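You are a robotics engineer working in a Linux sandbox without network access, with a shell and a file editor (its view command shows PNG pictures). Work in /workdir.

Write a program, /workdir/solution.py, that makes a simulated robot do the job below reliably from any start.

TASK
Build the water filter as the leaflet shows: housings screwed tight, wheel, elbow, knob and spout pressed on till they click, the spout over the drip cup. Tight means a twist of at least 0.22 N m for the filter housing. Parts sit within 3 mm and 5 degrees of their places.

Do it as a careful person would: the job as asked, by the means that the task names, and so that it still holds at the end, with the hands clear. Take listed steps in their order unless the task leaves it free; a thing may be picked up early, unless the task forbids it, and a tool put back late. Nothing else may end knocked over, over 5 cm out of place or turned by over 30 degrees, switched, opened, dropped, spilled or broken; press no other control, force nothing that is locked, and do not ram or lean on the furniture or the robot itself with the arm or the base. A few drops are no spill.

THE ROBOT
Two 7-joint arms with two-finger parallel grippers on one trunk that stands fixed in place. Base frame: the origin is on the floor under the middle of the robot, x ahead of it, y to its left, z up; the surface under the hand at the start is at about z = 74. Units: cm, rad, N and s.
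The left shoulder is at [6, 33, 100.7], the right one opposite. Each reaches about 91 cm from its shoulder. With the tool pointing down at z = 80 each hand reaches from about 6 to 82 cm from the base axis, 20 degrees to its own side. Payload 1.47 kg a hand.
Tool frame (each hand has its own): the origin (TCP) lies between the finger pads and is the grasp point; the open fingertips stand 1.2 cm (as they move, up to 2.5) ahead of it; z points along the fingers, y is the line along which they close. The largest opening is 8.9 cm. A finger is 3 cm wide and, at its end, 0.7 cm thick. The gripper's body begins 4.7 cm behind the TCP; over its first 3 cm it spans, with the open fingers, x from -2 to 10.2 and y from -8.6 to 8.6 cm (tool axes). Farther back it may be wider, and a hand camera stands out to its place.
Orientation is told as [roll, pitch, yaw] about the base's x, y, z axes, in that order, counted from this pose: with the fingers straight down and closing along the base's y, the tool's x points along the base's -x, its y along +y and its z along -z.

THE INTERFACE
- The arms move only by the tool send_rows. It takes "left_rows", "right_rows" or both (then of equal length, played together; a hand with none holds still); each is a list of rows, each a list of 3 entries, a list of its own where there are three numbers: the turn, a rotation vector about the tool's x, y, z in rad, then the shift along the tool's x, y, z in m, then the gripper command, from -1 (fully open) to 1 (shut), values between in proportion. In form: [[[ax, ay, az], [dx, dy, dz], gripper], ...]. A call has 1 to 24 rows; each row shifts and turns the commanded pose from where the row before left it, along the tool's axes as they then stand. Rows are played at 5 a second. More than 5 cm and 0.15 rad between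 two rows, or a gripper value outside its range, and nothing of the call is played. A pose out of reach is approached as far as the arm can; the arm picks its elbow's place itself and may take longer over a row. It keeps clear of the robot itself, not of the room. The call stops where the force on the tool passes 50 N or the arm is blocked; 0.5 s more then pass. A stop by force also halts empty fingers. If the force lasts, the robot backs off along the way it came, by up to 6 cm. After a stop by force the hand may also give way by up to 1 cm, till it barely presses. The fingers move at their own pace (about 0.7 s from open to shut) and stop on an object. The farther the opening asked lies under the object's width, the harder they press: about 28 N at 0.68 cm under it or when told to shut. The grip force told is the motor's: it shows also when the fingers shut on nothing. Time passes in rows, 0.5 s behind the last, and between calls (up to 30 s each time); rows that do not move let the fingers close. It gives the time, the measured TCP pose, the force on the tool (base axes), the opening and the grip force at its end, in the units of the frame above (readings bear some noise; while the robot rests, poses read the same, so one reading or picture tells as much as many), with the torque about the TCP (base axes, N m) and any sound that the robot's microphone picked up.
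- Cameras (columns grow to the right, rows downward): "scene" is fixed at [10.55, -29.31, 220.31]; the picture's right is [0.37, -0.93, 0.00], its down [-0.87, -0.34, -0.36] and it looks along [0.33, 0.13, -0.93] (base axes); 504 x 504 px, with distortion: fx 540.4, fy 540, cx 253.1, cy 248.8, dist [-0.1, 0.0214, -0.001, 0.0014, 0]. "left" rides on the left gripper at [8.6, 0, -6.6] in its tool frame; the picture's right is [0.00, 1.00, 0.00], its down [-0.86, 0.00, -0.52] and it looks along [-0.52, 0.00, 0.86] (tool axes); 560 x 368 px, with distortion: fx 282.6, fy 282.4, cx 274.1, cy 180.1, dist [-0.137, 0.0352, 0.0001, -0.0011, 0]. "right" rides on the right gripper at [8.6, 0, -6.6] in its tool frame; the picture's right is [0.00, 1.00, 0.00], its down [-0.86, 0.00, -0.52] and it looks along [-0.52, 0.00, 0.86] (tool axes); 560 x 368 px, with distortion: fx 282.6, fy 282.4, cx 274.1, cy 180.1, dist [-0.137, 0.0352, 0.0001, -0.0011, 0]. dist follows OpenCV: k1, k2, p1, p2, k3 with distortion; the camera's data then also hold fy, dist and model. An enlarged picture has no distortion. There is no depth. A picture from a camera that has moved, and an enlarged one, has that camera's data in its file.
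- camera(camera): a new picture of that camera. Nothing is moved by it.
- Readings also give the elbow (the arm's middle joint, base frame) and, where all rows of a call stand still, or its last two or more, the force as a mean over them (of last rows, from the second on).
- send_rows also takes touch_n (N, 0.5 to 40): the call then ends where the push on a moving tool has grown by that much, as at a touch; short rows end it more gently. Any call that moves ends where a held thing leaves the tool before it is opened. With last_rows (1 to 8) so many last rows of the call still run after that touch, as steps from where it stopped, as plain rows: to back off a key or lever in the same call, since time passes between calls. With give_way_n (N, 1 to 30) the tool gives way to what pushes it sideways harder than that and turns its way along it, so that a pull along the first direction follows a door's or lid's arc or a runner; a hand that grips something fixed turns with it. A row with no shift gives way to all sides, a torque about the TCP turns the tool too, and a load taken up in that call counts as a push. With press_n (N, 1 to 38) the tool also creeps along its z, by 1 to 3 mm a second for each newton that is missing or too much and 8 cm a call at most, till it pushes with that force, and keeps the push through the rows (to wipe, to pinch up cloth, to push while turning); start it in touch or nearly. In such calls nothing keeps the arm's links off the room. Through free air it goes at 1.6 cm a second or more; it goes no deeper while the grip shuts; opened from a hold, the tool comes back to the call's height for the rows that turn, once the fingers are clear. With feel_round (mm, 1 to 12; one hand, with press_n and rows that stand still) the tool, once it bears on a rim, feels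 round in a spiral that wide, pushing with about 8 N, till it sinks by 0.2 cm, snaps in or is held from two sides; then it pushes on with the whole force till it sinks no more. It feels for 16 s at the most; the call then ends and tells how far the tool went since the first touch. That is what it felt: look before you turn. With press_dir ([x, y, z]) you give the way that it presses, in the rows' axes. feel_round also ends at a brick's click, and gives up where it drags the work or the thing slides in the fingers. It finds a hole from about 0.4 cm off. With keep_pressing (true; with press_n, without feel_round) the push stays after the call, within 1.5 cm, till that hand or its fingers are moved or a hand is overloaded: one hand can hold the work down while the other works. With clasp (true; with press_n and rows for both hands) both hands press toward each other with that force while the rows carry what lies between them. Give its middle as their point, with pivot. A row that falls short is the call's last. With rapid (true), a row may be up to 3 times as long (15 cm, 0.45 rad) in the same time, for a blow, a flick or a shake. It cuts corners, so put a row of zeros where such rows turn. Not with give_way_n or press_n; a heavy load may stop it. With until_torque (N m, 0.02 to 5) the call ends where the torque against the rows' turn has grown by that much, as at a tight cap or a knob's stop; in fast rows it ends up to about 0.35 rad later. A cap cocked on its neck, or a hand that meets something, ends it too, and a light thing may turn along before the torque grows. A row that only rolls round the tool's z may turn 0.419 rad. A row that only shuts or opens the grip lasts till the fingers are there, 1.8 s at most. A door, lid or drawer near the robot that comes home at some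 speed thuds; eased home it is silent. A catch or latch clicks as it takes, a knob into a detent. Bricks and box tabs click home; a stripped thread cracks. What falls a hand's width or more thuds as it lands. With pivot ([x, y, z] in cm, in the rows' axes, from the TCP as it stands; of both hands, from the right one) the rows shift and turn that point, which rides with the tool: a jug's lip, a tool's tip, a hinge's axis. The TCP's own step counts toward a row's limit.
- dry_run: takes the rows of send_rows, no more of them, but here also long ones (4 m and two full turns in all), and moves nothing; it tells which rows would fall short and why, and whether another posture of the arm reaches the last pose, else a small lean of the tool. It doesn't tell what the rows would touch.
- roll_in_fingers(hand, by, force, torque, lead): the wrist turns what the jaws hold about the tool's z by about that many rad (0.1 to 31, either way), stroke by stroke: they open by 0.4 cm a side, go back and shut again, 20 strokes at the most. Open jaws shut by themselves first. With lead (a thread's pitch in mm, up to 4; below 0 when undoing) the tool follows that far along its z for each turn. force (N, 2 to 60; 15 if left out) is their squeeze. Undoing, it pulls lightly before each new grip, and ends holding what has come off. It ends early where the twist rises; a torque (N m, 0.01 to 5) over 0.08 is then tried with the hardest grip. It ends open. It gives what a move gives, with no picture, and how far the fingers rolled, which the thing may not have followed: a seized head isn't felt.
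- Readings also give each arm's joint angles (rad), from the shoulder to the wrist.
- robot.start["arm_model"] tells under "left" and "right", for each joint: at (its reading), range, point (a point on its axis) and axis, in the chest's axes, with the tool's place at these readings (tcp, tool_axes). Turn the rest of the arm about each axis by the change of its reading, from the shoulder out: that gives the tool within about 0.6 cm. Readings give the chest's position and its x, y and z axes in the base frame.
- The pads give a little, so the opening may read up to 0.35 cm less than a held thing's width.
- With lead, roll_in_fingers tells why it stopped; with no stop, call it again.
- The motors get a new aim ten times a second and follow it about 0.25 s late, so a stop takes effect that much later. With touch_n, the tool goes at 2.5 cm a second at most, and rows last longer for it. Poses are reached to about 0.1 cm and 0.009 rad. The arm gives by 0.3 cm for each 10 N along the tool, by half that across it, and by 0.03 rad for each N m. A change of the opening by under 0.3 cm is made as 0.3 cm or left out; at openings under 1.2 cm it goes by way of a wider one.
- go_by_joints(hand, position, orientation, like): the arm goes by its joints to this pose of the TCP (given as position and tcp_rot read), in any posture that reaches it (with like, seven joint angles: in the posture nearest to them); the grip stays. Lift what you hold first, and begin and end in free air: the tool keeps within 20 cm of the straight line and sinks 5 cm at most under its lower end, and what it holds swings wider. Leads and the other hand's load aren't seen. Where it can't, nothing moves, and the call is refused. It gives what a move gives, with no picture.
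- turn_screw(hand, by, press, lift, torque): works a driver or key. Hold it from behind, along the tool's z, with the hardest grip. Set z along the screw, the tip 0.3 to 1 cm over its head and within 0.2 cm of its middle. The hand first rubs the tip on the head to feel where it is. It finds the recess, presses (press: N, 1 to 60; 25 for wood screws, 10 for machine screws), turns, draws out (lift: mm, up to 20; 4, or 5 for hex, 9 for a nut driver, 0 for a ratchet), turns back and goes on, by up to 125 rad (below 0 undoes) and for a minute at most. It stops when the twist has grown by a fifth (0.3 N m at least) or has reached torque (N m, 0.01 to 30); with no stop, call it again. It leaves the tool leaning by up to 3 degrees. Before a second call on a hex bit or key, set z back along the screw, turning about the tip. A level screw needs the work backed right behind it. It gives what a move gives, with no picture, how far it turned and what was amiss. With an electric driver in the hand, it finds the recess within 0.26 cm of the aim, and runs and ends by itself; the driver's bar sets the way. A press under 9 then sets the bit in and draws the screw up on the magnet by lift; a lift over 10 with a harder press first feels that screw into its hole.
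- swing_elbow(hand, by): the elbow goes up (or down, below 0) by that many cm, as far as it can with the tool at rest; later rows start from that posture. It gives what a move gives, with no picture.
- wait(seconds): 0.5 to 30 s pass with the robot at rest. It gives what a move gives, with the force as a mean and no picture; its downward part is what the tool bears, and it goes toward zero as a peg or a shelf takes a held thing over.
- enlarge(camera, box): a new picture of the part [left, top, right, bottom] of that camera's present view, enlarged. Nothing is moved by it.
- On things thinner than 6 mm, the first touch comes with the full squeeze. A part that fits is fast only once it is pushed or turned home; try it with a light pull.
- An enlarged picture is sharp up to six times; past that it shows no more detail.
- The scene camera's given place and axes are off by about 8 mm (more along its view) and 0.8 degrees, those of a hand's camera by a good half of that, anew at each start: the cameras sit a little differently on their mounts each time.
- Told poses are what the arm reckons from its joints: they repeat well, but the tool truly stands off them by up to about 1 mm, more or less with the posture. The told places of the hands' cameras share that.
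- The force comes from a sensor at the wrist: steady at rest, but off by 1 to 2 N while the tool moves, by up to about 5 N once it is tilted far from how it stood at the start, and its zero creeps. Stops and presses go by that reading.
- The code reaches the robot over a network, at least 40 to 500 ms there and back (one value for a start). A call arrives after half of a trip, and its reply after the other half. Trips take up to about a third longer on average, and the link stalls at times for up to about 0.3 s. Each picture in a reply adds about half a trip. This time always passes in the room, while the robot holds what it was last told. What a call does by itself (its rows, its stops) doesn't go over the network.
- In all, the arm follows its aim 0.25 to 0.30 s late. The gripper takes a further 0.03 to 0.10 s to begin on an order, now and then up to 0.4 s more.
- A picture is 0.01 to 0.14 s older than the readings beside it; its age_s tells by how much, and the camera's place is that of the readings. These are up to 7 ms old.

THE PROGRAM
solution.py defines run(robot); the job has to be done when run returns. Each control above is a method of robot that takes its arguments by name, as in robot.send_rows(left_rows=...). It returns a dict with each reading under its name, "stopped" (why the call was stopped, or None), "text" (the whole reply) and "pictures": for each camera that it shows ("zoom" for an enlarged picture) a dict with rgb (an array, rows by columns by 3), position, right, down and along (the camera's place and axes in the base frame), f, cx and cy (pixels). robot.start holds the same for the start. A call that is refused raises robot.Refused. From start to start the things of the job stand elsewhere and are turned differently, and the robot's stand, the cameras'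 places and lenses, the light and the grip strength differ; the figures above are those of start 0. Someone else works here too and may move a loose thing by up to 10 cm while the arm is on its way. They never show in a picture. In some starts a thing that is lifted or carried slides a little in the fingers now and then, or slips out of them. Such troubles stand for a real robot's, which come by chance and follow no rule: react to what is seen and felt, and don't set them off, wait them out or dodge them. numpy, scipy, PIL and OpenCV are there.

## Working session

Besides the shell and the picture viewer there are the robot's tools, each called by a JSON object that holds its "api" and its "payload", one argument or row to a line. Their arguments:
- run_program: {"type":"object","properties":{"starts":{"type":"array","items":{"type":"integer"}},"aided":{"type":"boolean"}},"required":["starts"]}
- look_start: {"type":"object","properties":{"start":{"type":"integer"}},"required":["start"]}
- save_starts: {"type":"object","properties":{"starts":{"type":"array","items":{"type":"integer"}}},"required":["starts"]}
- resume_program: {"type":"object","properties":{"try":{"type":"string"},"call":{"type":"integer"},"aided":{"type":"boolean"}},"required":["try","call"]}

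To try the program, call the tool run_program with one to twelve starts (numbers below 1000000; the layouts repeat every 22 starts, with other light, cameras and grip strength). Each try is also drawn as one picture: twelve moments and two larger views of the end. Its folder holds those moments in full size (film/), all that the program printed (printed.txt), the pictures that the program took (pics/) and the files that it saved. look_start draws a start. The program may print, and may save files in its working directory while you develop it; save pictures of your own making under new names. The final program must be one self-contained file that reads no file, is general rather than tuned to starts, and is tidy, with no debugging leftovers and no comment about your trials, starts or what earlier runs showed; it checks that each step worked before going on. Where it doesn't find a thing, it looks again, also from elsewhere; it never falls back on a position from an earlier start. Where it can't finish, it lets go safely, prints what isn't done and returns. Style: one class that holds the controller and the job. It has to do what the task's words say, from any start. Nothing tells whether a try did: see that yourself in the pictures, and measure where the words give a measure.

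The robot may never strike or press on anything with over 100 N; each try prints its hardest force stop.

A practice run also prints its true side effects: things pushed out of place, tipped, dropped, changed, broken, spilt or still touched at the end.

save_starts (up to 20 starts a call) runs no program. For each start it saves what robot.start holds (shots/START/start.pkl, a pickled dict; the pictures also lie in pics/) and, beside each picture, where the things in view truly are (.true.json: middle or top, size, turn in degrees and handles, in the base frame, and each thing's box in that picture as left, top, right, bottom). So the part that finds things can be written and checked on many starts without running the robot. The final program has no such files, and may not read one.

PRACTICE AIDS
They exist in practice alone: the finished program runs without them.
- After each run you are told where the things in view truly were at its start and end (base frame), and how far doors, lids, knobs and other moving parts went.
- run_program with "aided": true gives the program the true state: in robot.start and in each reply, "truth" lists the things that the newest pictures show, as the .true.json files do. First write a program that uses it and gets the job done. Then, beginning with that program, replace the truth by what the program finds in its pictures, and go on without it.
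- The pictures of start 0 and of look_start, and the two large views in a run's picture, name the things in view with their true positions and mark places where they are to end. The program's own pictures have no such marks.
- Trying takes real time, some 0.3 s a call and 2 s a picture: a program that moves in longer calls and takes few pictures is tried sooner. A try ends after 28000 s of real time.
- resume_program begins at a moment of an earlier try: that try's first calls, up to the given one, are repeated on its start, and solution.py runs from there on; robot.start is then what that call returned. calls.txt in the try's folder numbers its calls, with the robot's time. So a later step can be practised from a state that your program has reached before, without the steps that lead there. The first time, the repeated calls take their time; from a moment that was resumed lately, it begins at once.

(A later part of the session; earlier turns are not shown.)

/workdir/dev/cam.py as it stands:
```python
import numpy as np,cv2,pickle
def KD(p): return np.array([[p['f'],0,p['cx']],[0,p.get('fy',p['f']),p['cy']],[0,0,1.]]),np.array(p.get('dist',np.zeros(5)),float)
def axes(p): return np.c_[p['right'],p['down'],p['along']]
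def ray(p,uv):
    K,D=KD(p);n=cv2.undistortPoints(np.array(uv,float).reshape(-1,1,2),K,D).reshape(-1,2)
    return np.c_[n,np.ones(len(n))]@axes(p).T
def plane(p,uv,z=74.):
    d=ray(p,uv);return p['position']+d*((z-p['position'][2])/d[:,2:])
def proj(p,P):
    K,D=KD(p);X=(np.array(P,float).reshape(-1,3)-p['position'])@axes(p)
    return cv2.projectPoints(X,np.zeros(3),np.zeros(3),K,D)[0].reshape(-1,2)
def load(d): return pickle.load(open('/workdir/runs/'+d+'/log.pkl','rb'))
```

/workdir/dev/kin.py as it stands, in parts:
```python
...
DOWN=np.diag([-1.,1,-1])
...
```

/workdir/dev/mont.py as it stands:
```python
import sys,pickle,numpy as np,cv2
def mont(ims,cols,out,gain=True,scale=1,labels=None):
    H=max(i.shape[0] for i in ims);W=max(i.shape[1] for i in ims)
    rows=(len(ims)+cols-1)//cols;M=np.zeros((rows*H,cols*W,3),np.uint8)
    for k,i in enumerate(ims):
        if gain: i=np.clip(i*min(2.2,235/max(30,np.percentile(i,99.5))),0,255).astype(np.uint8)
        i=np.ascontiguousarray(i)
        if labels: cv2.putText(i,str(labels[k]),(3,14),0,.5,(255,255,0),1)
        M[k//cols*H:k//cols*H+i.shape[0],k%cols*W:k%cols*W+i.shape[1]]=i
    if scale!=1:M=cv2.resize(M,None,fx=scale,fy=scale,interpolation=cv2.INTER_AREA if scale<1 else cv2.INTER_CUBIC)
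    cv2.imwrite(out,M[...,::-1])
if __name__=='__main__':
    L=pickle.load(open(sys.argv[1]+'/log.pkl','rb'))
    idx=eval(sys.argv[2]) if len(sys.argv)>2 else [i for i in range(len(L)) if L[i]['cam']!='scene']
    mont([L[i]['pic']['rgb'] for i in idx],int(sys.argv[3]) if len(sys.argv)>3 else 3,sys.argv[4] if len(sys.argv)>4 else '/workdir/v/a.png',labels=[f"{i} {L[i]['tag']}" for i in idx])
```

{"api": "run_program", "payload": {
  "starts": [16]
}}

```text
start 16: the program ran to its end; ended at 52 s after 48 calls; force stops 0; side effects: none; picture: runs/008_start16/film.png
truly, at the start (base frame, cm): water filter base middle [61.4, -3.5, 76.4], turned -90.0 degrees; sealing ring middle [55.9, 35.8, 75.4], turned 96.0 degrees; sediment cartridge middle [46.7, 25.7, 77.5], turned -172.0 degrees; cartridge cap middle [45.6, -21.6, 75.1], turned 37.0 degrees; sealing ring middle [56.7, 28.4, 75.4], turned 96.0 degrees; carbon cartridge middle [44.3, 7.4, 77.5], turned -143.0 degrees; cartridge cap middle [62.5, -37.4, 75.1], turned 173.0 degrees; sealing ring middle [57.5, 20.9, 75.4], turned 96.0 degrees; mineral cartridge middle [66.7, 24.2, 77.5], turned -71.0 degrees; cartridge cap middle [81.2, -36.7, 75.1], turned -125.0 degrees; top bar middle [73.4, -10.5, 75.4], turned -93.0 degrees; spout collar middle [88.0, -28.2, 75.0], turned -15.0 degrees; drip cup middle [54.9, -38.0, 75.1], turned -3.0 degrees; drip grid middle [45.6, -47.0, 75.3], turned 8.0 degrees; filter housing middle [68.3, 33.6, 76.7], turned -3.0 degrees; filter housing middle [82.4, 29.9, 76.7], turned 101.0 degrees
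truly, at the end (base frame, cm): water filter base middle [61.4, -3.5, 76.4], turned -90.0 degrees; sealing ring middle [55.9, 35.8, 75.4], turned 96.0 degrees; sediment cartridge middle [46.7, 25.7, 77.5], turned -172.0 degrees; cartridge cap middle [45.6, -21.6, 75.1], turned 37.0 degrees; sealing ring middle [56.7, 28.4, 75.4], turned 96.0 degrees; carbon cartridge middle [44.3, 7.4, 77.5], turned -143.0 degrees; cartridge cap middle [62.5, -37.4, 75.1], turned 173.0 degrees; sealing ring middle [57.5, 20.9, 75.4], turned 96.0 degrees; mineral cartridge middle [66.7, 24.2, 77.5], turned -71.0 degrees; cartridge cap middle [81.2, -36.7, 75.1], turned -125.0 degrees; top bar middle [73.4, -10.5, 75.4], turned -93.0 degrees; spout collar middle [88.0, -28.2, 75.0], turned -15.0 degrees; drip cup middle [54.9, -38.0, 75.1], turned -3.0 degrees; drip grid middle [45.6, -47.0, 75.3], turned 8.0 degrees; filter housing middle [68.3, 33.6, 76.7], turned -3.0 degrees; filter housing middle [82.4, 29.9, 76.7], turned 101.0 degrees
```

View /workdir/v/a.png

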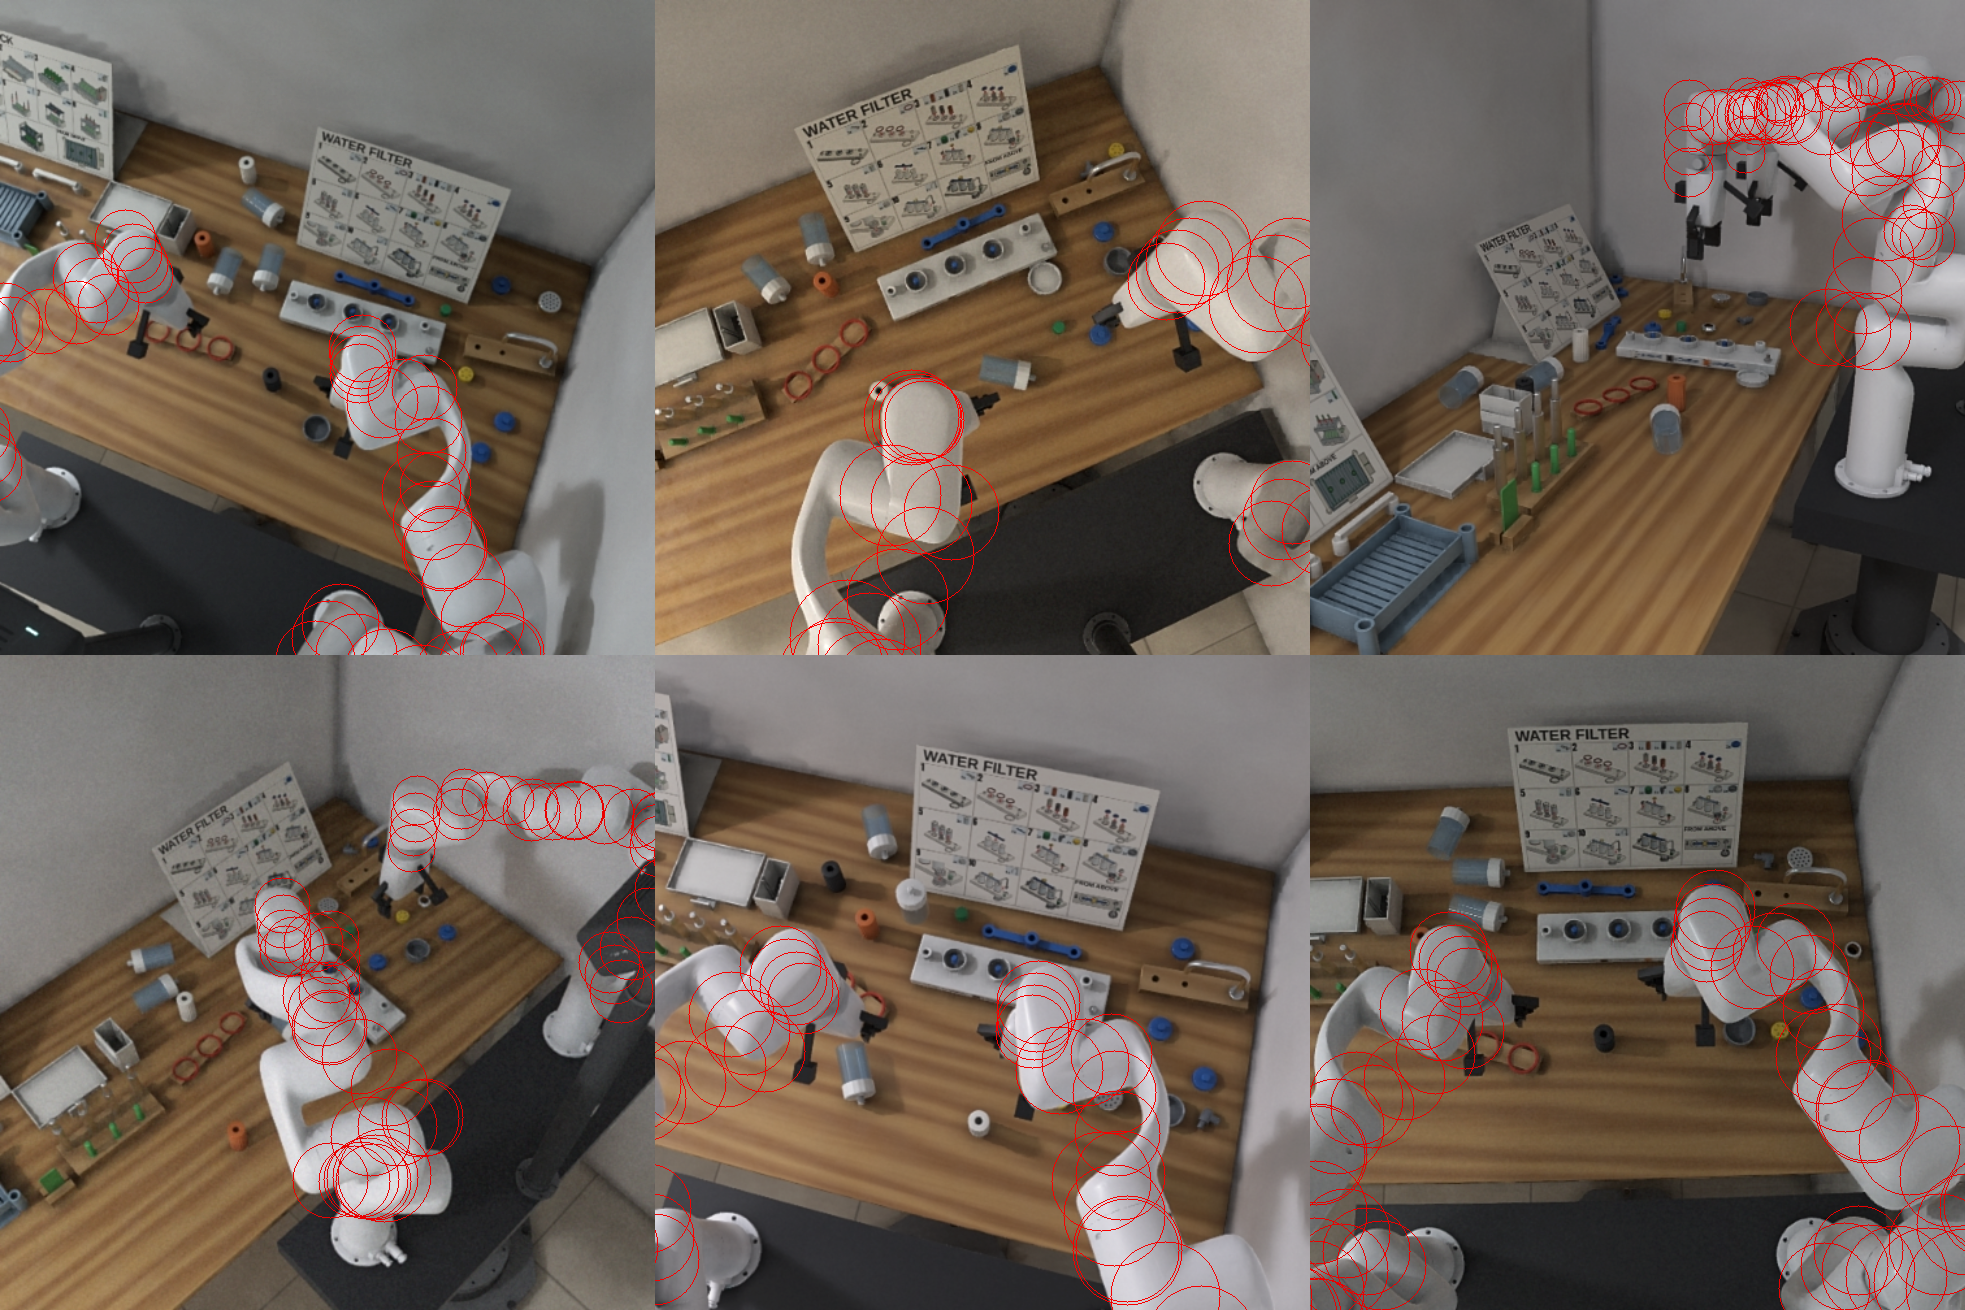

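```bash
cd /workdir; grep -v like runs/008_start16/out.txt | cut -c1-70 | head -8; python3 -c "
import sys;sys.path.insert(0,'dev')
from mont import *
from cam import *
from kin import *
L=pickle.load(open('runs/008_start16/log.pkl','rb'))
idx=[i for i in range(len(L)) if L[i]['tag'] not in('full','hand','')]
mont([L[i]['pic']['rgb'][::-1,::-1] for i in idx],4,'v/b.png',scale=.8,labels=[f'{i} '+L[i]['tag'] for i in idx])
idx=[i for i in range(len(L)) if L[i]['tag']=='hand' and L[i]['box'] is not None]
ims=[]
for i in idx:
    e=L[i];p=e['pic'];r=e['r'];t=np.array(r['right_position']);R=Rot.from_euler('xyz',r['right_tcp_rot']).as_matrix()@DOWN
    k=int(np.argmin(abs(R[:,:2].T@p['along'])))
    big=len(ims)%2==0
    sc=18 if big else 36;W,H=500,440
    u,v=np.meshgrid(np.arange(W),np.arange(H));a=(u-W/2)/sc;b=(v-H)/sc+3
    P=t+a[...,None]*R[:,k]+b[...,None]*R[:,2]
    uv=proj(p,P.reshape(-1,3)).reshape(H,W,2).astype(np.float32)
    im=cv2.remap(p['rgb'],uv[...,0],uv[...,1],cv2.INTER_LINEAR);im=(255*(im/255.)**.55).astype(np.uint8)
    for g in range(-24,15,2 if big else 1):
        c=(255,0,0) if g==0 else (0,160,255) if g%(10 if big else 5)==0 else (0,200,0)
        o=im.copy();cv2.line(o,(int(W/2+g*sc),0),(int(W/2+g*sc),H),c);cv2.line(o,(0,int(H+(g-3)*sc)),(W,int(H+(g-3)*sc)),c);im=cv2.addWeighted(o,.35,im,.65,0)
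    cv2.putText(im,'xy'[k]+' gap %.1f'%r['right_finger_gap'],(5,15),0,.5,(255,255,0));ims.append(im)
mont([ims[i] for i in (0,1,2,3,6,7,8,9)],4,'v/a.png',gain=False)
"
```

```text
jump t 1.6 dt 0.5 [56.68, 25.05, 94.3] [-0.002, -0.079, 0.0] q [0.168,
jump t 6.2 dt 0.8 [43.45, 24.27, 90.78] [0.0, -0.777, 0.203] q [0.229,
jump t 10.6 dt 0.6 [34.51, 18.81, 91.52] [-0.002, -0.281, -1.302] q [0
jump t 13.9 dt 0.6 [40.93, 18.47, 92.36] [-0.002, -0.481, -2.901] q [0
jump t 15.9 dt 0.4 [44.99, -14.95, 99.99] [-0.002, 0.002, 0.002] q [0.
jump t 17.9 dt 0.4 [44.98, 17.27, 118.27] [-0.004, -1.152, -1.569] q [
move t 19.8 dt 0.4 [45.0, -15.0, 100.01] [0.0, 0.0, 0.0] q [0.438, -0.
move t 24.7 dt 1.1 [45.02, -15.0, 100.0] [-0.002, 0.0, -1.572] q [0.33
```

View /workdir/v/a.png

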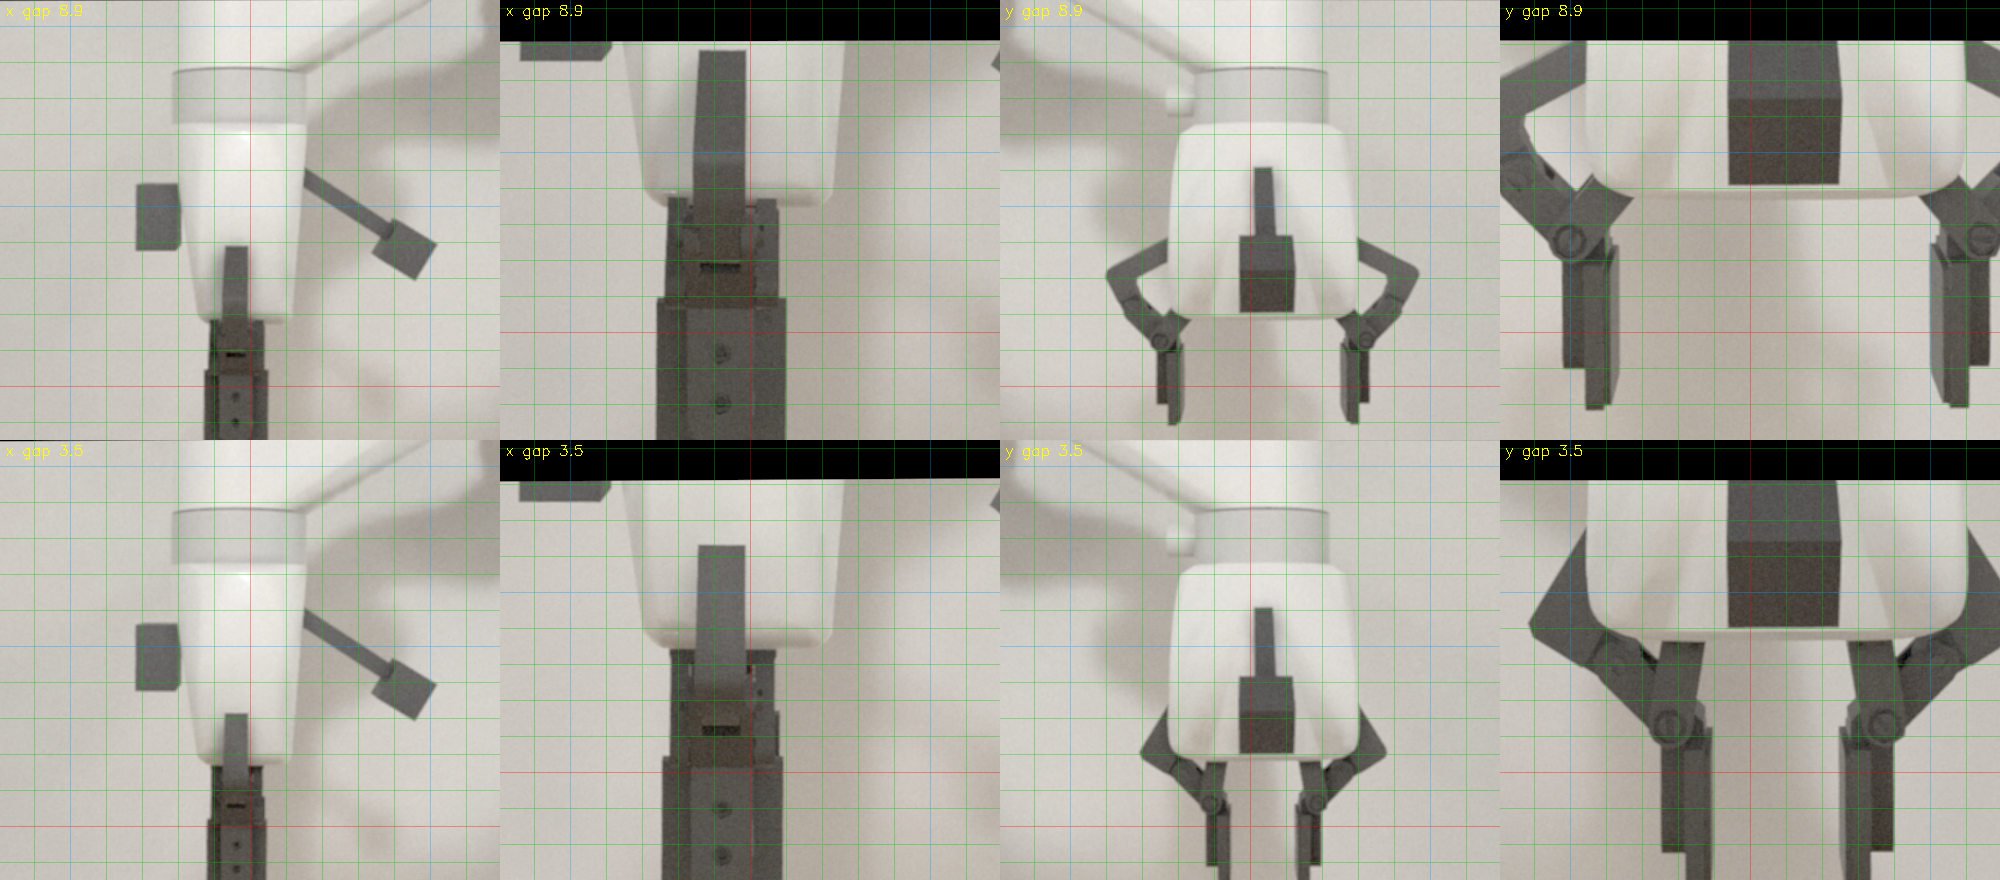

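View /workdir/v/b.png

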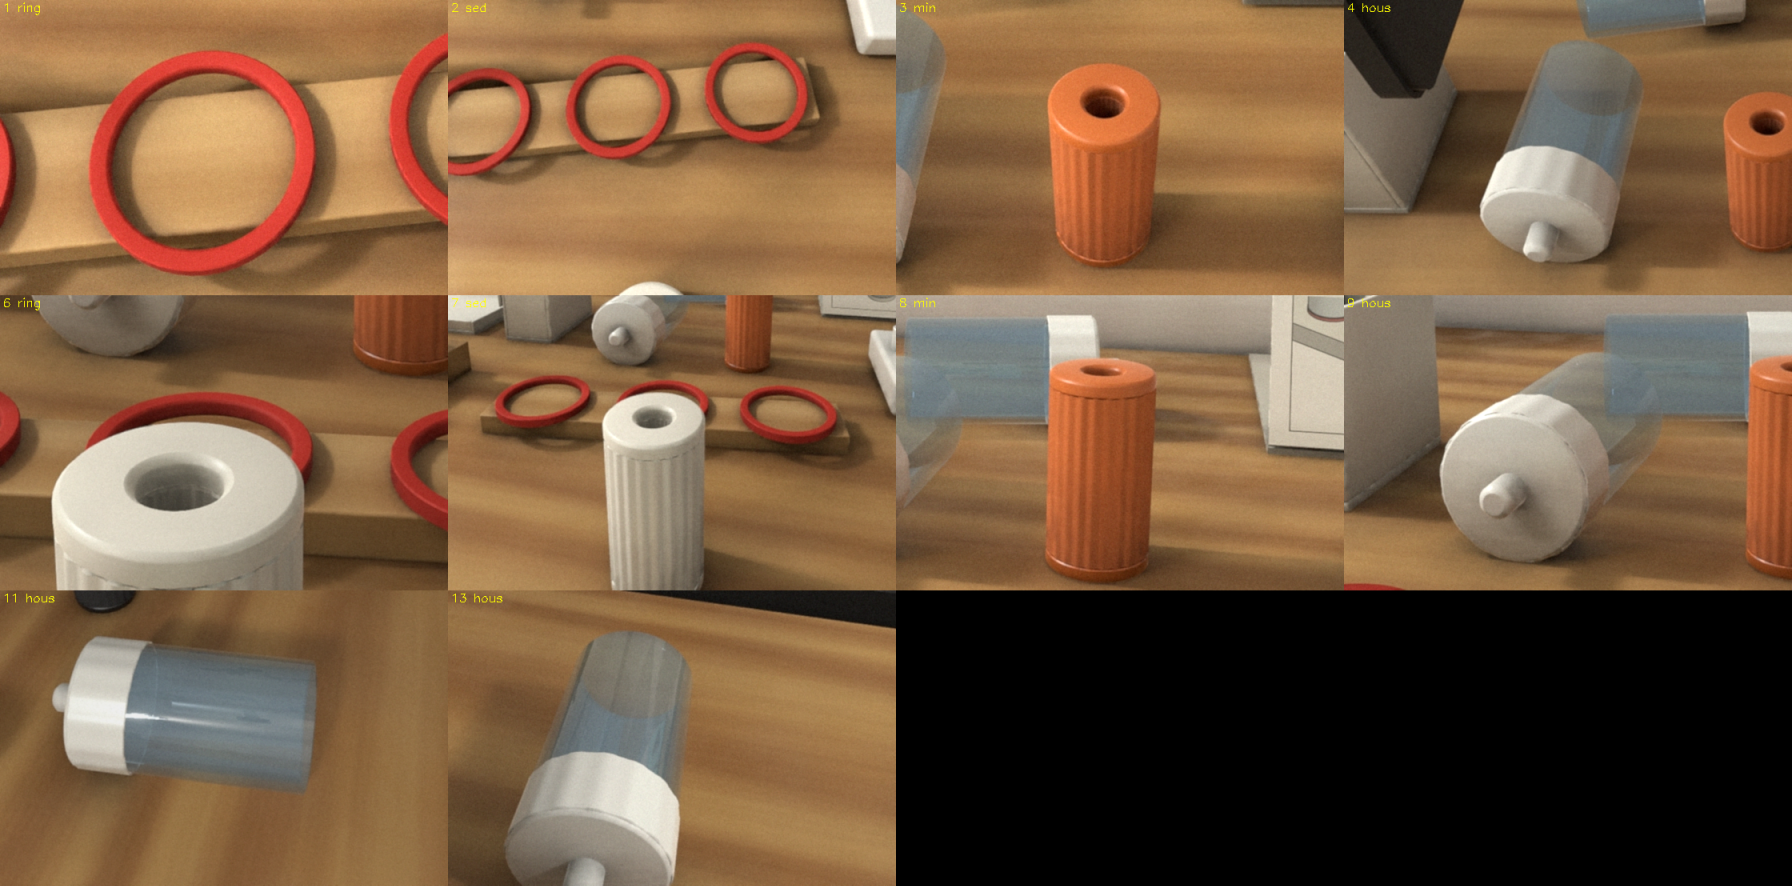

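```bash
mkdir -p /workdir/src; cd /workdir; cat > src/a_geometry.py <<'E'
"""Builds the water filter kit as its leaflet shows, with two arms and their hand cameras.

Lengths are in cm, angles in rad, forces in N. A pose is a 4 x 4 matrix. A part's own frame has
its origin under the part and z along its axis.
"""
from types import SimpleNamespace

import cv2
import numpy as np
from scipy.spatial.transform import Rotation

X, Y, Z = np.eye(3)
TABLE = 74.0
HANDS = ("left", "right")
FINGERS_DOWN = np.diag([-1.0, 1.0, -1.0])


# ---------------------------------------------------------------- poses

def unit(v):
    return v / np.maximum(np.linalg.norm(v, axis=-1, keepdims=True), 1e-9)


def turn(vector):
    return cv2.Rodrigues(np.array(vector, float))[0]


def turn_vector(matrix):
    return Rotation.from_matrix(matrix).as_rotvec()


def pose(place=(0, 0, 0), axes=np.eye(3)):
    result = np.eye(4)
    result[:3, :3], result[:3, 3] = axes, place
    return result


def yawed(place, yaw):
    return pose(place, turn(Z * yaw))


def inverse(frame):
    return pose(-frame[:3, 3] @ frame[:3, :3], frame[:3, :3].T)


def carry(frame, points):
    return np.asarray(points, float) @ frame[:3, :3].T + frame[:3, 3]


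def shifted(frame, shift):
    return pose(shift) @ frame


def axes_along(z, y_hint=Y):
    """Right-handed axes with the given z, and y as near to the hint as it can be."""
    z = unit(np.array(z, float))
    x = np.cross(y_hint, z)
    x = unit(x if np.linalg.norm(x) > 1e-6 else np.cross(Z, z) + np.cross(X, z))
    return np.column_stack([x, np.cross(z, x), z])


def heading(vector):
    return np.arctan2(vector[1], vector[0])


def angle_between(a, b):
    return np.arccos(np.clip(unit(np.array(a, float)) @ unit(np.array(b, float)), -1, 1))


# ---------------------------------------------------------------- shapes

def tube(low, high, radius, bore=0.0, at=(0, 0, 0), along=Z):
    """A round solid, as its pose, half sizes, bore and roundness."""
    axes = axes_along(along)
    return (pose(np.array(at) + axes[:, 2] * (low + high) / 2, axes),
            (radius, radius, (high - low) / 2), bore, True)


def box(low, high, frame=np.eye(4)):
    low, high = np.array(low, float), np.array(high, float)
    return frame @ pose((low + high) / 2), (high - low) / 2, 0.0, False


def shape_of(solids):
    """Packs solids into arrays, with samples along their rims and corners."""
    frames, half, bore, is_round = (np.array(column) for column in zip(*solids))
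    return SimpleNamespace(solids=solids, frames=frames, half=half, bore=bore, is_round=is_round)


def creases(shape, spacing):
    """Points and tangents along a shape's rims and corners."""
    points, tangents = [], []
    for frame, half, bore, is_round in shape.solids:
        if is_round:
            for radius in (half[0], bore) if bore else (half[0],):
                a = np.linspace(0, 2 * np.pi, max(12, int(2 * np.pi * radius / spacing)), False)
                for z in (-half[2], half[2]):
                    points.append(carry(frame, np.c_[radius * np.cos(a), radius * np.sin(a), z + 0 * a]))
                    tangents.append(np.c_[-np.sin(a), np.cos(a), 0 * a] @ frame[:3, :3].T)
            continue
        for axis in range(3):
            steps = np.arange(0.3 - half[axis], half[axis] - 0.2, spacing * 2)
            for signs in ((1, 1), (1, -1), (-1, 1), (-1, -1)):
                line = np.tile(np.insert(signs, axis, 0) * half, (len(steps), 1))
                line[:, axis] = steps
                points.append(carry(frame, line))
                tangents.append(np.tile(frame[:3, axis], (len(steps), 1)))
    return np.vstack(points), np.vstack(tangents)


def limbs(shape, eye, spacing):
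    """Points and tangents along the lines where round solids turn away from the eye."""
    points, tangents = [np.empty((0, 3))], [np.empty((0, 3))]
    for frame, half, _, is_round in shape.solids:
        local = (eye - frame[:3, 3]) @ frame[:3, :3]
        distance = np.hypot(local[0], local[1])
        z = np.arange(0.12 - half[2], half[2] - 0.1, spacing)
        if is_round and distance > 1.2 * half[0]:
            for side in (-1, 1):
                a = heading(local) + side * np.arccos(half[0] / distance)
                points.append(carry(frame, np.c_[half[0] * np.cos(a) + 0 * z, half[0] * np.sin(a) + 0 * z, z]))
                tangents.append(np.tile(frame[:3, 2], (len(z), 1)))
    return np.vstack(points), np.vstack(tangents)


def hidden(shape, points, eye, grow=-0.03):
    """Which points the shape hides from the eye; all in the shape's frame."""
    axes, middles = shape.frames[:, :3, :3], shape.frames[:, None, :3, 3]
    start = (points - middles) @ axes
    way = (eye - points) @ axes + 1e-12
    half = shape.half[:, None] + grow
    first, second = (-half - start) / way, (half - start) / way
    near = np.minimum(first, second).max(-1).clip(0)
    far = np.maximum(first, second).min(-1).clip(None, 1)
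    a = (way[..., :2] ** 2).sum(-1)
    b = (way * start)[..., :2].sum(-1)
    c = (start[..., :2] ** 2).sum(-1)

    def within(radius):
        root = np.sqrt((b * b - a * (c - radius ** 2)).clip(0))
        return (-b - root) / a, (root - b) / a

    enter, leave = within(half[..., 0])
    is_round = shape.is_round[:, None]
    near, far = np.where(is_round, np.maximum(near, enter), near), np.where(is_round, np.minimum(far, leave), far)
    enter, leave = within(shape.bore[:, None] - grow)
    through_bore = (shape.bore[:, None] > 0) & (enter <= near) & (far <= leave)
    return ((near < far) & ~through_bore).any(0)


def distance_to(shape, points):
    """Signed distance from each point to the shape, with its bores taken as filled."""
    local = np.abs((points - shape.frames[:, None, :3, 3]) @ shape.frames[:, :3, :3])
    beyond = local - shape.half[:, None]
    radial = np.hypot(local[..., 0], local[..., 1]) - shape.half[:, None, 0]
    beyond[shape.is_round, :, 0] = radial[shape.is_round]
    beyond[shape.is_round, :, 1] = -1e3
    return (np.linalg.norm(beyond.clip(0), axis=-1) + beyond.max(-1).clip(None, 0)).min(0)


def skin(shape, spacing):
    """Points spread over a shape's outside."""
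    points = []
    for frame, half, bore, is_round in shape.solids:
        x, y, z = (np.linspace(-h, h, int(2 * h / spacing) + 2) for h in half)
        if is_round:
            radii = np.linspace(half[0], bore, int((half[0] - bore) / spacing) + 2)
            rings = [(half[0], level) for level in z] + [(r, level) for r in radii[1:] for level in z[[0, -1]]]
            for radius, level in rings:
                a = np.linspace(0, 2 * np.pi, int(2 * np.pi * radius / spacing) + 1, False)
                points.append(carry(frame, np.c_[radius * np.cos(a), radius * np.sin(a), level + 0 * a]))
        else:
            grid = np.stack(np.meshgrid(x, y, z), -1).reshape(-1, 3)
            points.append(carry(frame, grid[(np.abs(grid) > np.array(half) - 1e-6).any(1)]))
    return np.vstack(points)


def fingertip(gap):
    """How far the fingertips stand ahead of the TCP; they swing on an arc."""
    return np.sqrt(5.5 ** 2 - (gap / 2 - 0.9) ** 2) - 3.0


def hand_shape(gap):
    tip, pad = fingertip(gap), gap / 2
    solids = [box((-2.4, -5.3, -8), (2.4, 5.3, -4.7)), box((-3.6, -5.3, -15), (3.6, 5.3, -8)),
              box((-5.7, -2.2, -12.2), (-3, 2.2, -8.2)), box((7.3, -1.5, -10.3), (11.2, 1.5, -6.5)),
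              box((3, -0.6, -13), (8, 0.6, -9)), tube(-19, -15, 5.4)]
    for side in (np.eye(4), yawed((0, 0, 0), np.pi)):
        solids += [box((-1.55, pad, tip - 1.2), (1.55, pad + 0.7, tip), side),
                   box((-1.55, pad, tip - 4.3), (1.55, pad + 1.3, tip - 1.2), side),
                   box((-1.3, pad, tip - 5.2), (1.3, pad + 2.0, tip - 4.0), side),
                   box((-1.3, pad, tip - 6.4), (1.3, pad + 3.6, tip - 5.2), side),
                   box((-0.8, pad, tip - 9.5), (0.8, 5.8 + 0.33 * gap, tip - 6.4), side)]
    return shape_of(solids)
E
cat > src/c_vision.py <<'E'


# ---------------------------------------------------------------- pictures

def view_of(picture, tool):
    """A picture with its told camera pose and its edge field."""
    axes = np.column_stack([picture["right"], picture["down"], picture["along"]])
    told = pose(picture["position"], Rotation.from_matrix(axes).as_matrix())
    rgb = cv2.GaussianBlur(picture["rgb"].astype(np.float32), (0, 0), 1.0)
    logs = np.log(rgb + 25)
    gx, gy = (cv2.Sobel(logs, cv2.CV_32F, dx, 1 - dx, scale=1 / 8) for dx in (1, 0))
    xx, xy, yy = ((a * b).mean(2) for a, b in ((gx, gx), (gx, gy), (gy, gy)))
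    floor = np.float32(2.5 * np.median(xx + yy) + 1e-5)
    edges = np.dstack([xx - yy, 2 * xy, xx + yy]) / floor
    return SimpleNamespace(rgb=rgb, edges=edges, told=told, camera=told, tool=tool, blockers=[],
                           size=np.array(rgb.shape[1::-1]), dist=np.array(picture.get("dist", np.zeros(5))),
                           focal=np.array([picture["f"], picture.get("fy", picture["f"])]),
                           middle=np.array([picture["cx"], picture["cy"]]))


def pixels_of(view, points, camera=None):
    """Where points show in a view; those that it cannot show are put far outside it."""
    local = carry(inverse(view.camera if camera is None else camera), points)
    x, y = np.moveaxis(local[..., :2] / local[..., 2:].clip(1e-3), -1, 0).clip(-50, 50)
    r2 = x * x + y * y
    k1, k2, p1, p2, _ = view.dist
    gain = 1 + r2 * (k1 + k2 * r2)
    bent = np.stack([x * gain + 2 * p1 * x * y + p2 * (r2 + 2 * x * x),
                     y * gain + 2 * p2 * x * y + p1 * (r2 + 2 * y * y)], -1)
    return np.where((r2 < 2.5)[..., None], bent * view.focal + view.middle, -1e4)


def in_frame(view, pixels, margin=2):
    return ((pixels >= margin) & (pixels < view.size - margin)).all(-1)


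def sample(image, pixels):
    grid = pixels.astype(np.float32)
    return cv2.remap(image, grid if grid.ndim == 3 else grid[None], None, cv2.INTER_LINEAR)


def unblocked(view, points):
    """Which points neither the hand nor a known thing hides in this view."""
    free = np.ones(len(points), bool)
    for shape, frame, grow in view.blockers:
        back = inverse(frame)
        free &= ~hidden(shape, carry(back, points), carry(back, view.camera[:3, 3]), grow)
    return free


def visible_edges(view, shape, frame, spacing):
    """The shape's edges that this view should show: points, pixels and picture normals."""
    eye = carry(inverse(frame), view.camera[:3, 3])
    cache = shape.__dict__.setdefault("creases", {})
    if spacing not in cache:
        cache[spacing] = creases(shape, spacing)
    points, tangents = (np.vstack(pair) for pair in zip(cache[spacing], limbs(shape, eye, spacing)))
    shown = ~hidden(shape, points, eye)
    points, tangents = carry(frame, points[shown]), tangents[shown] @ frame[:3, :3].T
    pixels = pixels_of(view, points)
    ahead = pixels_of(view, points + 0.01 * tangents) - pixels
    shown = in_frame(view, pixels) & unblocked(view, points)
    return points[shown], pixels[shown], unit(ahead[shown])[:, ::-1] * [1, -1]


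def edge_strength(view, pixels, normals):
    """Contrast across the normals, and all contrast, in units of the picture's grain."""
    field = sample(view.edges, pixels)
    nx, ny = normals[:, :1], normals[:, 1:]
    return field[..., 0] * (nx * nx - ny * ny) + field[..., 1] * 2 * nx * ny, field[..., 2]


def edge_agreement(view, pixels, normals):
    across, total = edge_strength(view, pixels, normals)
    return across / (total + 3)


def nudged(frame, twist, pivot):
    """The frame after a shift twist[:3] and a turn twist[3:] about the pivot."""
    return pose(pivot + twist[:3], turn(twist[3:])) @ pose(-pivot) @ frame


def fit_edges(views, shape, frame, freedoms, reach, spacing=0.25, mount=None):
    """Moves a pose till the shape's edges lie on those in the views.

    freedoms are twists about the shape's middle, each as long as the pose may be off that way;
    reach is how far edges are sought. With mount, the cameras' place on the hand is fitted too.
    Returns the pose and the share of edge points that found an edge.
    """
    freedoms = np.reshape(freedoms, (-1, 6))
    own = len(freedoms)
    play = np.diag([0.4] * 3 + [0.008] * 3)[:0 if mount is None else 6]
    start, pivot = frame, carry(frame, shape.frames[:, :3, 3].mean(0))
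    values, share = np.zeros(own + len(play)), 0.0
    for width in reach * np.array([1, 0.5, 0.25, 0.12]):
        rows, offsets, strengths, scales = [], [], [], []
        for view in views:
            points, pixels, normals = visible_edges(view, shape, frame, spacing)
            if len(points) < 5:
                continue
            scale = view.focal[0] / np.linalg.norm(points - view.camera[:3, 3], axis=1).mean()
            moved = [pixels_of(view, carry(nudged(np.eye(4), 1e-3 * twist, pivot), points)) for twist in freedoms]
            moved += [pixels_of(view, points, view.camera @ pose(1e-3 * t[:3], turn(1e-3 * t[3:]))) for t in play]
            rows.append(np.stack([((m - pixels) * normals).sum(1) for m in moved], 1) * 1e3 / scale)
            steps = np.linspace(-1, 1, 41) * max(2.5 * width * scale, 4)
            across = edge_strength(view, pixels[:, None] + steps[:, None] * normals[:, None], normals)[0]
            before, peak, after = across[:, :-2], across[:, 1:-1], across[:, 2:]
            fine = 0.5 * (before - after) / np.minimum(before - 2 * peak + after, -1e-6)
            offsets.append((steps[1:-1] + fine.clip(-1, 1) * (steps[1] - steps[0])) / scale)
            strengths.append(np.where((peak > before) & (peak >= after), peak.clip(0) / (peak.clip(0) + 8), 0))
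            scales.append(np.full((len(points), 1), max(width, 0.7 / scale, 0.03)))
        if not rows:
            return start, 0.0
        rows, offsets, strengths, scales = (np.vstack(v) for v in (rows, offsets, strengths, scales))
        change = np.zeros_like(values)
        for _ in range(6):
            weights = strengths * np.exp(-0.5 * ((offsets - (rows @ change)[:, None]) / scales) ** 2)
            found = weights.max(1)
            goal = (weights ** 2 * offsets).sum(1) / ((weights ** 2).sum(1) + 1e-9)
            trust = found / (found + 0.25) / scales[:, 0] ** 2 * spacing / 2
            change = np.linalg.solve(rows.T @ (rows * trust[:, None]) + np.eye(len(values)),
                                     rows.T @ (goal * trust) - values)
        values += change
        share = found.mean()
        frame = nudged(start, values[:own] @ freedoms, pivot)
        if mount is not None:
            error = values[own:] @ play
            mount.error = pose(error[:3], turn(error[3:]))
            for view in views:
                view.camera = view.told @ mount.error
    return frame, share


def freedoms_of(shifts=(), turns=()):
    return [np.r_[s, 0, 0, 0] for s in shifts] + [np.r_[0, 0, 0, t] for t in turns]
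E
cat > dev/lib.py <<'E'
import glob,pickle,sys
for f in sorted(glob.glob('/workdir/src/[a-d]_*.py')): exec(compile(open(f).read(),f,'exec'))
from mont import mont
np.set_printoptions(precision=3,suppress=True,linewidth=150)
def load(d): return pickle.load(open('/workdir/runs/'+d+'/log.pkl','rb'))
def mkview(e):
    tool=pose(*e['pose']);v=view_of(e['pic'],tool);v.blockers=[(hand_shape(e['r'][e['cam']+'_finger_gap']),tool,.5)];v.raw=e['pic']['rgb'];v.tag=e['tag'];return v
def draw(v,items,sp=.12,s=1,crop=None):
    im=cv2.resize(v.raw if hasattr(v,'raw') else v.rgb.astype(np.uint8),None,fx=s,fy=s,interpolation=cv2.INTER_CUBIC)
    im=np.clip(im*min(2.2,235/max(30,np.percentile(im,99.5))),0,255).astype(np.uint8);allp=[]
    for sh,T in items:
        p=visible_edges(v,sh,T,sp)[1];allp.append(p)
        for u in (p+.5)*s-.5: cv2.circle(im,tuple(int(round(a*16)) for a in u),10,(255,0,255),-1,cv2.LINE_AA,4)
    if crop:
        p=np.vstack(allp)
        if len(p):
            c=((p.min(0)+p.max(0))/2+.5)*s;im=cv2.getRectSubPix(im,crop,tuple(map(float,c)))
        else: im=im[:crop[1],:crop[0]]
    return im
def tri(vs,uv):
    A=np.zeros((3,3));b=np.zeros(3)
    for v,u in zip(vs,uv):
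        K=np.array([[v.focal[0],0,v.middle[0]],[0,v.focal[1],v.middle[1]],[0,0,1]])
        n=cv2.undistortPoints(np.array(u,float).reshape(1,1,2),K,v.dist).ravel();d=unit(v.camera[:3,:3]@np.r_[n,1]);M=np.eye(3)-np.outer(d,d);A+=M;b+=M@v.camera[:3,3]
    return np.linalg.solve(A,b)
def onz(v,u,z):
    K=np.array([[v.focal[0],0,v.middle[0]],[0,v.focal[1],v.middle[1]],[0,0,1]])
    n=cv2.undistortPoints(np.array(u,float).reshape(-1,1,2),K,v.dist).reshape(-1,2);d=np.c_[n,np.ones(len(n))]@v.camera[:3,:3].T;c=v.camera[:3,3];return c+d*(z-c[2])/d[:,2:]
E
cd dev; cat > m1.py <<'E'
from lib import *
L=load('007_start16');V=[mkview(e) for e in L[:28]]
v=V[0];B=yawed([61.4,-3.5,74],-np.pi/2)
def loc(P): return carry(inverse(B),P)
print('slab',loc(onz(v,[[166,90],[557,97],[521,178],[181,182]],76.8)))
print('collars',loc(onz(v,[[309,151],[402,150],[483,150]],78.4)))
print('sock',loc(onz(v,[[220,169],[533,152]],78.8)),'stem',loc(onz(v,[[187,110]],77)),'holder',loc(onz(v,[[215,38]],75.4)))
print(loc(tri([V[2],V[9]],[[360,237],[358,230]])),loc(tri([V[3],V[10]],[[341,280],[347,270]])),loc(tri([V[4],V[11]],[[285,306],[303,268]])),loc(tri([V[6],V[13]],[[343,245],[260,223]])),loc(tri([V[5],V[12]],[[313,130],[318,178]])))
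E
python3 m1.py
```

```text
slab [[ 17.45   -0.91    2.8  ]
 [-17.325  -1.099   2.8  ]
 [-18.003   7.666   2.8  ]
 [ 17.708   8.192   2.8  ]]
collars [[  5.55    3.977   4.4  ]
 [ -2.613   3.796   4.4  ]
 [-10.506   3.644   4.4  ]]
sock [[ 13.208   5.523   4.8  ]
 [-15.517   3.538   4.8  ]] stem [[15.862  0.788  3.   ]] holder [[13.246 -4.69   1.4  ]]
[5.576 3.944 4.68 ] [13.211  5.567  4.89 ] [15.615  0.834  4.475] [-16.073   3.874   4.234] [13.395 -4.877  1.302]
```

```bash
cd /workdir/dev; cat > meas.py <<'E'
from lib import *
def measure(views,build,P,free,sig=.3,cal=None,reach=.25,sp=.12,rounds=(1,.6,.4,.25,.15,.12)):
    """build(P)->(shape,T). numeric shape fit"""
    P=dict(P);P0=dict(P);err=np.zeros(6);play=np.array([.5]*3+[.01]*3)
    if cal is not None: err=cal.copy()
    def setcam(e):
        if cal is not None:
            for v in views:v.camera=v.told@pose(e[:3],turn(e[3:]))
    for w in reach*np.array(rounds):
        setcam(err);sh,T=build(P);alt=[build({**P,k:P[k]+1e-3}) for k in free]
        A=[];O=[];S=[];W=[]
        for v in views:
            pts,pix,n=visible_edges(v,sh,T,sp)
            if len(pts)<5:continue
            # attach each point to its solid
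            loc=carry(inverse(T),pts);best=np.full(len(loc),9.);idx=np.zeros(len(loc),int)
            for i,(f,h,b,r) in enumerate(sh.solids):
                l=carry(inverse(f),loc);h=np.array(h)
                if r:
                    rad=np.hypot(l[:,0],l[:,1]);d=np.minimum(abs(rad-h[0]),abs(rad-b) if b else 9)+(abs(l[:,2])-h[2]).clip(0)
                else: d=np.sort(abs(abs(l)-h),1)[:,1]+(abs(l)-h).clip(0).sum(1)
                m=d<best-1e-6;best[m]=d[m];idx[m]=i
            sc=v.focal[0]/np.linalg.norm(pts-v.camera[:3,3],axis=1).mean();cols=[]
            for s2,T2 in alt:
                q=np.zeros_like(loc)
                for i,((f,h,b,r),(f2,h2,b2,_)) in enumerate(zip(sh.solids,s2.solids)):
                    m=idx==i;l=carry(inverse(f),loc[m]);k=np.tile(np.array(h2)/np.array(h),(len(l),1))
                    if r and b:k[abs(np.hypot(l[:,0],l[:,1])-b)<1e-3,:2]=b2/b
                    q[m]=carry(f2,l*k)
                cols.append(((pixels_of(v,carry(T2,q))-pix)*n).sum(1)*1e3/sc)
            if cal is not None:
                for t in np.eye(6): cols.append(((pixels_of(v,pts,v.camera@pose(1e-4*t[:3],turn(1e-4*t[3:])))-pix)*n).sum(1)*1e4/sc)
            A.append(np.stack(cols,1));st=np.linspace(-1,1,41)*max(2.5*w*sc,4)
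            ac=edge_strength(v,pix[:,None]+st[:,None]*n[:,None],n)[0];b_,p_,a_=ac[:,:-2],ac[:,1:-1],ac[:,2:]
            O.append((st[1:-1]+(0.5*(b_-a_)/np.minimum(b_-2*p_+a_,-1e-6)).clip(-1,1)*(st[1]-st[0]))/sc);S.append(np.where((p_>b_)&(p_>=a_),p_.clip(0)/(p_.clip(0)+8),0));W.append(np.full((len(pts),1),max(w,.7/sc)))
        A,O,S,W=map(np.vstack,(A,O,S,W));cur=np.array([P[k]-P0[k] for k in free]);pr=np.array([sig]*len(free))
        if cal is not None:cur=np.r_[cur,err];pr=np.r_[pr,play]
        d=np.zeros(len(cur))
        for _ in range(6):
            w_=S*np.exp(-.5*((O-(A@d)[:,None])/W)**2);f=w_.max(1);g=(w_**2*O).sum(1)/((w_**2).sum(1)+1e-9);t=f/(f+.25)/W[:,0]**2*sp/2
            d=np.linalg.solve(A.T@(A*t[:,None])+np.diag(1/pr**2),A.T@(g*t)-cur/pr**2)
        for k,x in zip(free,d):P[k]+=x
        if cal is not None:err+=d[len(free):]
    setcam(err)
    print({k:round(float(P[k]),3) for k in free},'share %.2f'%f.mean(),err if cal is not None else '')
    return P,err
E
cat > m2.py <<'E'
from meas import *
L=load('007_start16');V=[mkview(e) for e in L]
def build(P):
    s=[box((-P['L'],-P['W'],0),(P['L'],P['W'],P['H']))]
    for k in(-1,0,1):
        a=(P['cx']+k*P['pitch'],P['cy'],0);s+=[tube(P['H'],P['ch'],P['cr'],P['cb'],a),tube(P['H'],P['sh'],P['sr'],0,a)]
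    s+=[tube(P['H'],P['oh'],P['or'],P['ob'],(P['ox'],P['oy'],0)),tube(P['H'],P['ih'],P['ir'],P['ib'],(P['ix'],P['iy'],0)),
        tube(P['H'],P['kh'],P['kr'],0,(P['kx'],P['ky'],0)),tube(P['kh'],P['th'],P['tr'],0,(P['kx'],P['ky'],0)),
        tube(0,P['hh'],P['hr'],P['hb'],(P['hx'],P['hy'],0)),tube(0,P['hf'],P['hb'],0,(P['hx'],P['hy'],0))]
    return shape_of(s),yawed([P['x'],P['y'],P['z']],P['yaw'])
P=dict(x=64.9,y=-3.4,z=74,yaw=-np.pi/2,L=18,W=4.7,H=2.9,cx=-2.7,cy=.45,pitch=8.3,ch=4.6,cr=2.3,cb=2.0,sh=4.7,sr=.55,oh=4.8,ox=13.3,oy=2.1,ob=.62,ih=4.3,ir=1.05,ib=.55,ix=-16,iy=.4,kh=3.2,kr=.9,kx=15.7,ky=-2.65,th=4.5,tr=.4,hh=1.3,hr=3.45,hb=3.0,hx=13.4,hy=-8.35,hf=.4);P['or']=1.1
VB=V[:28]
P,e=measure(VB,build,P,['x','y','yaw'],1,np.zeros(6),.6)
P,e=measure(VB,build,P,[k for k in P if k!='z'],.3,e,.25)
P,e=measure(VB,build,P,[k for k in P if k!='z'],.3,e,.1)
pickle.dump((P,e),open('cal16r.pkl','wb'))
mont([draw(V[i],[build(P)],.2) for i in(0,2,3,4,5,6,9,10,11,12,13,14,16,19,21,23)],4,'../v/a.png',scale=.85)
E
time python3 m2.py
```

```text
Traceback (most recent call last):
  File "/workdir/dev/m2.py", line 13, in <module>
    P,e=measure(VB,build,P,['x','y','yaw'],1,np.zeros(6),.6)
        ~~~~~~~^^^^^^^^^^^^^^^^^^^^^^^^^^^^^^^^^^^^^^^^^^^^^
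  File "/workdir/dev/meas.py", line 36, in measure
    A,O,S,W=map(np.vstack,(A,O,S,W));cur=np.array([P[k]-P0[k] for k in free]);pr=np.array([sig]*len(free))
    ^^^^^^^
ValueError: need at least one array to concatenate

real	0m1.472s
user	0m1.433s
sys	0m0.237s
```

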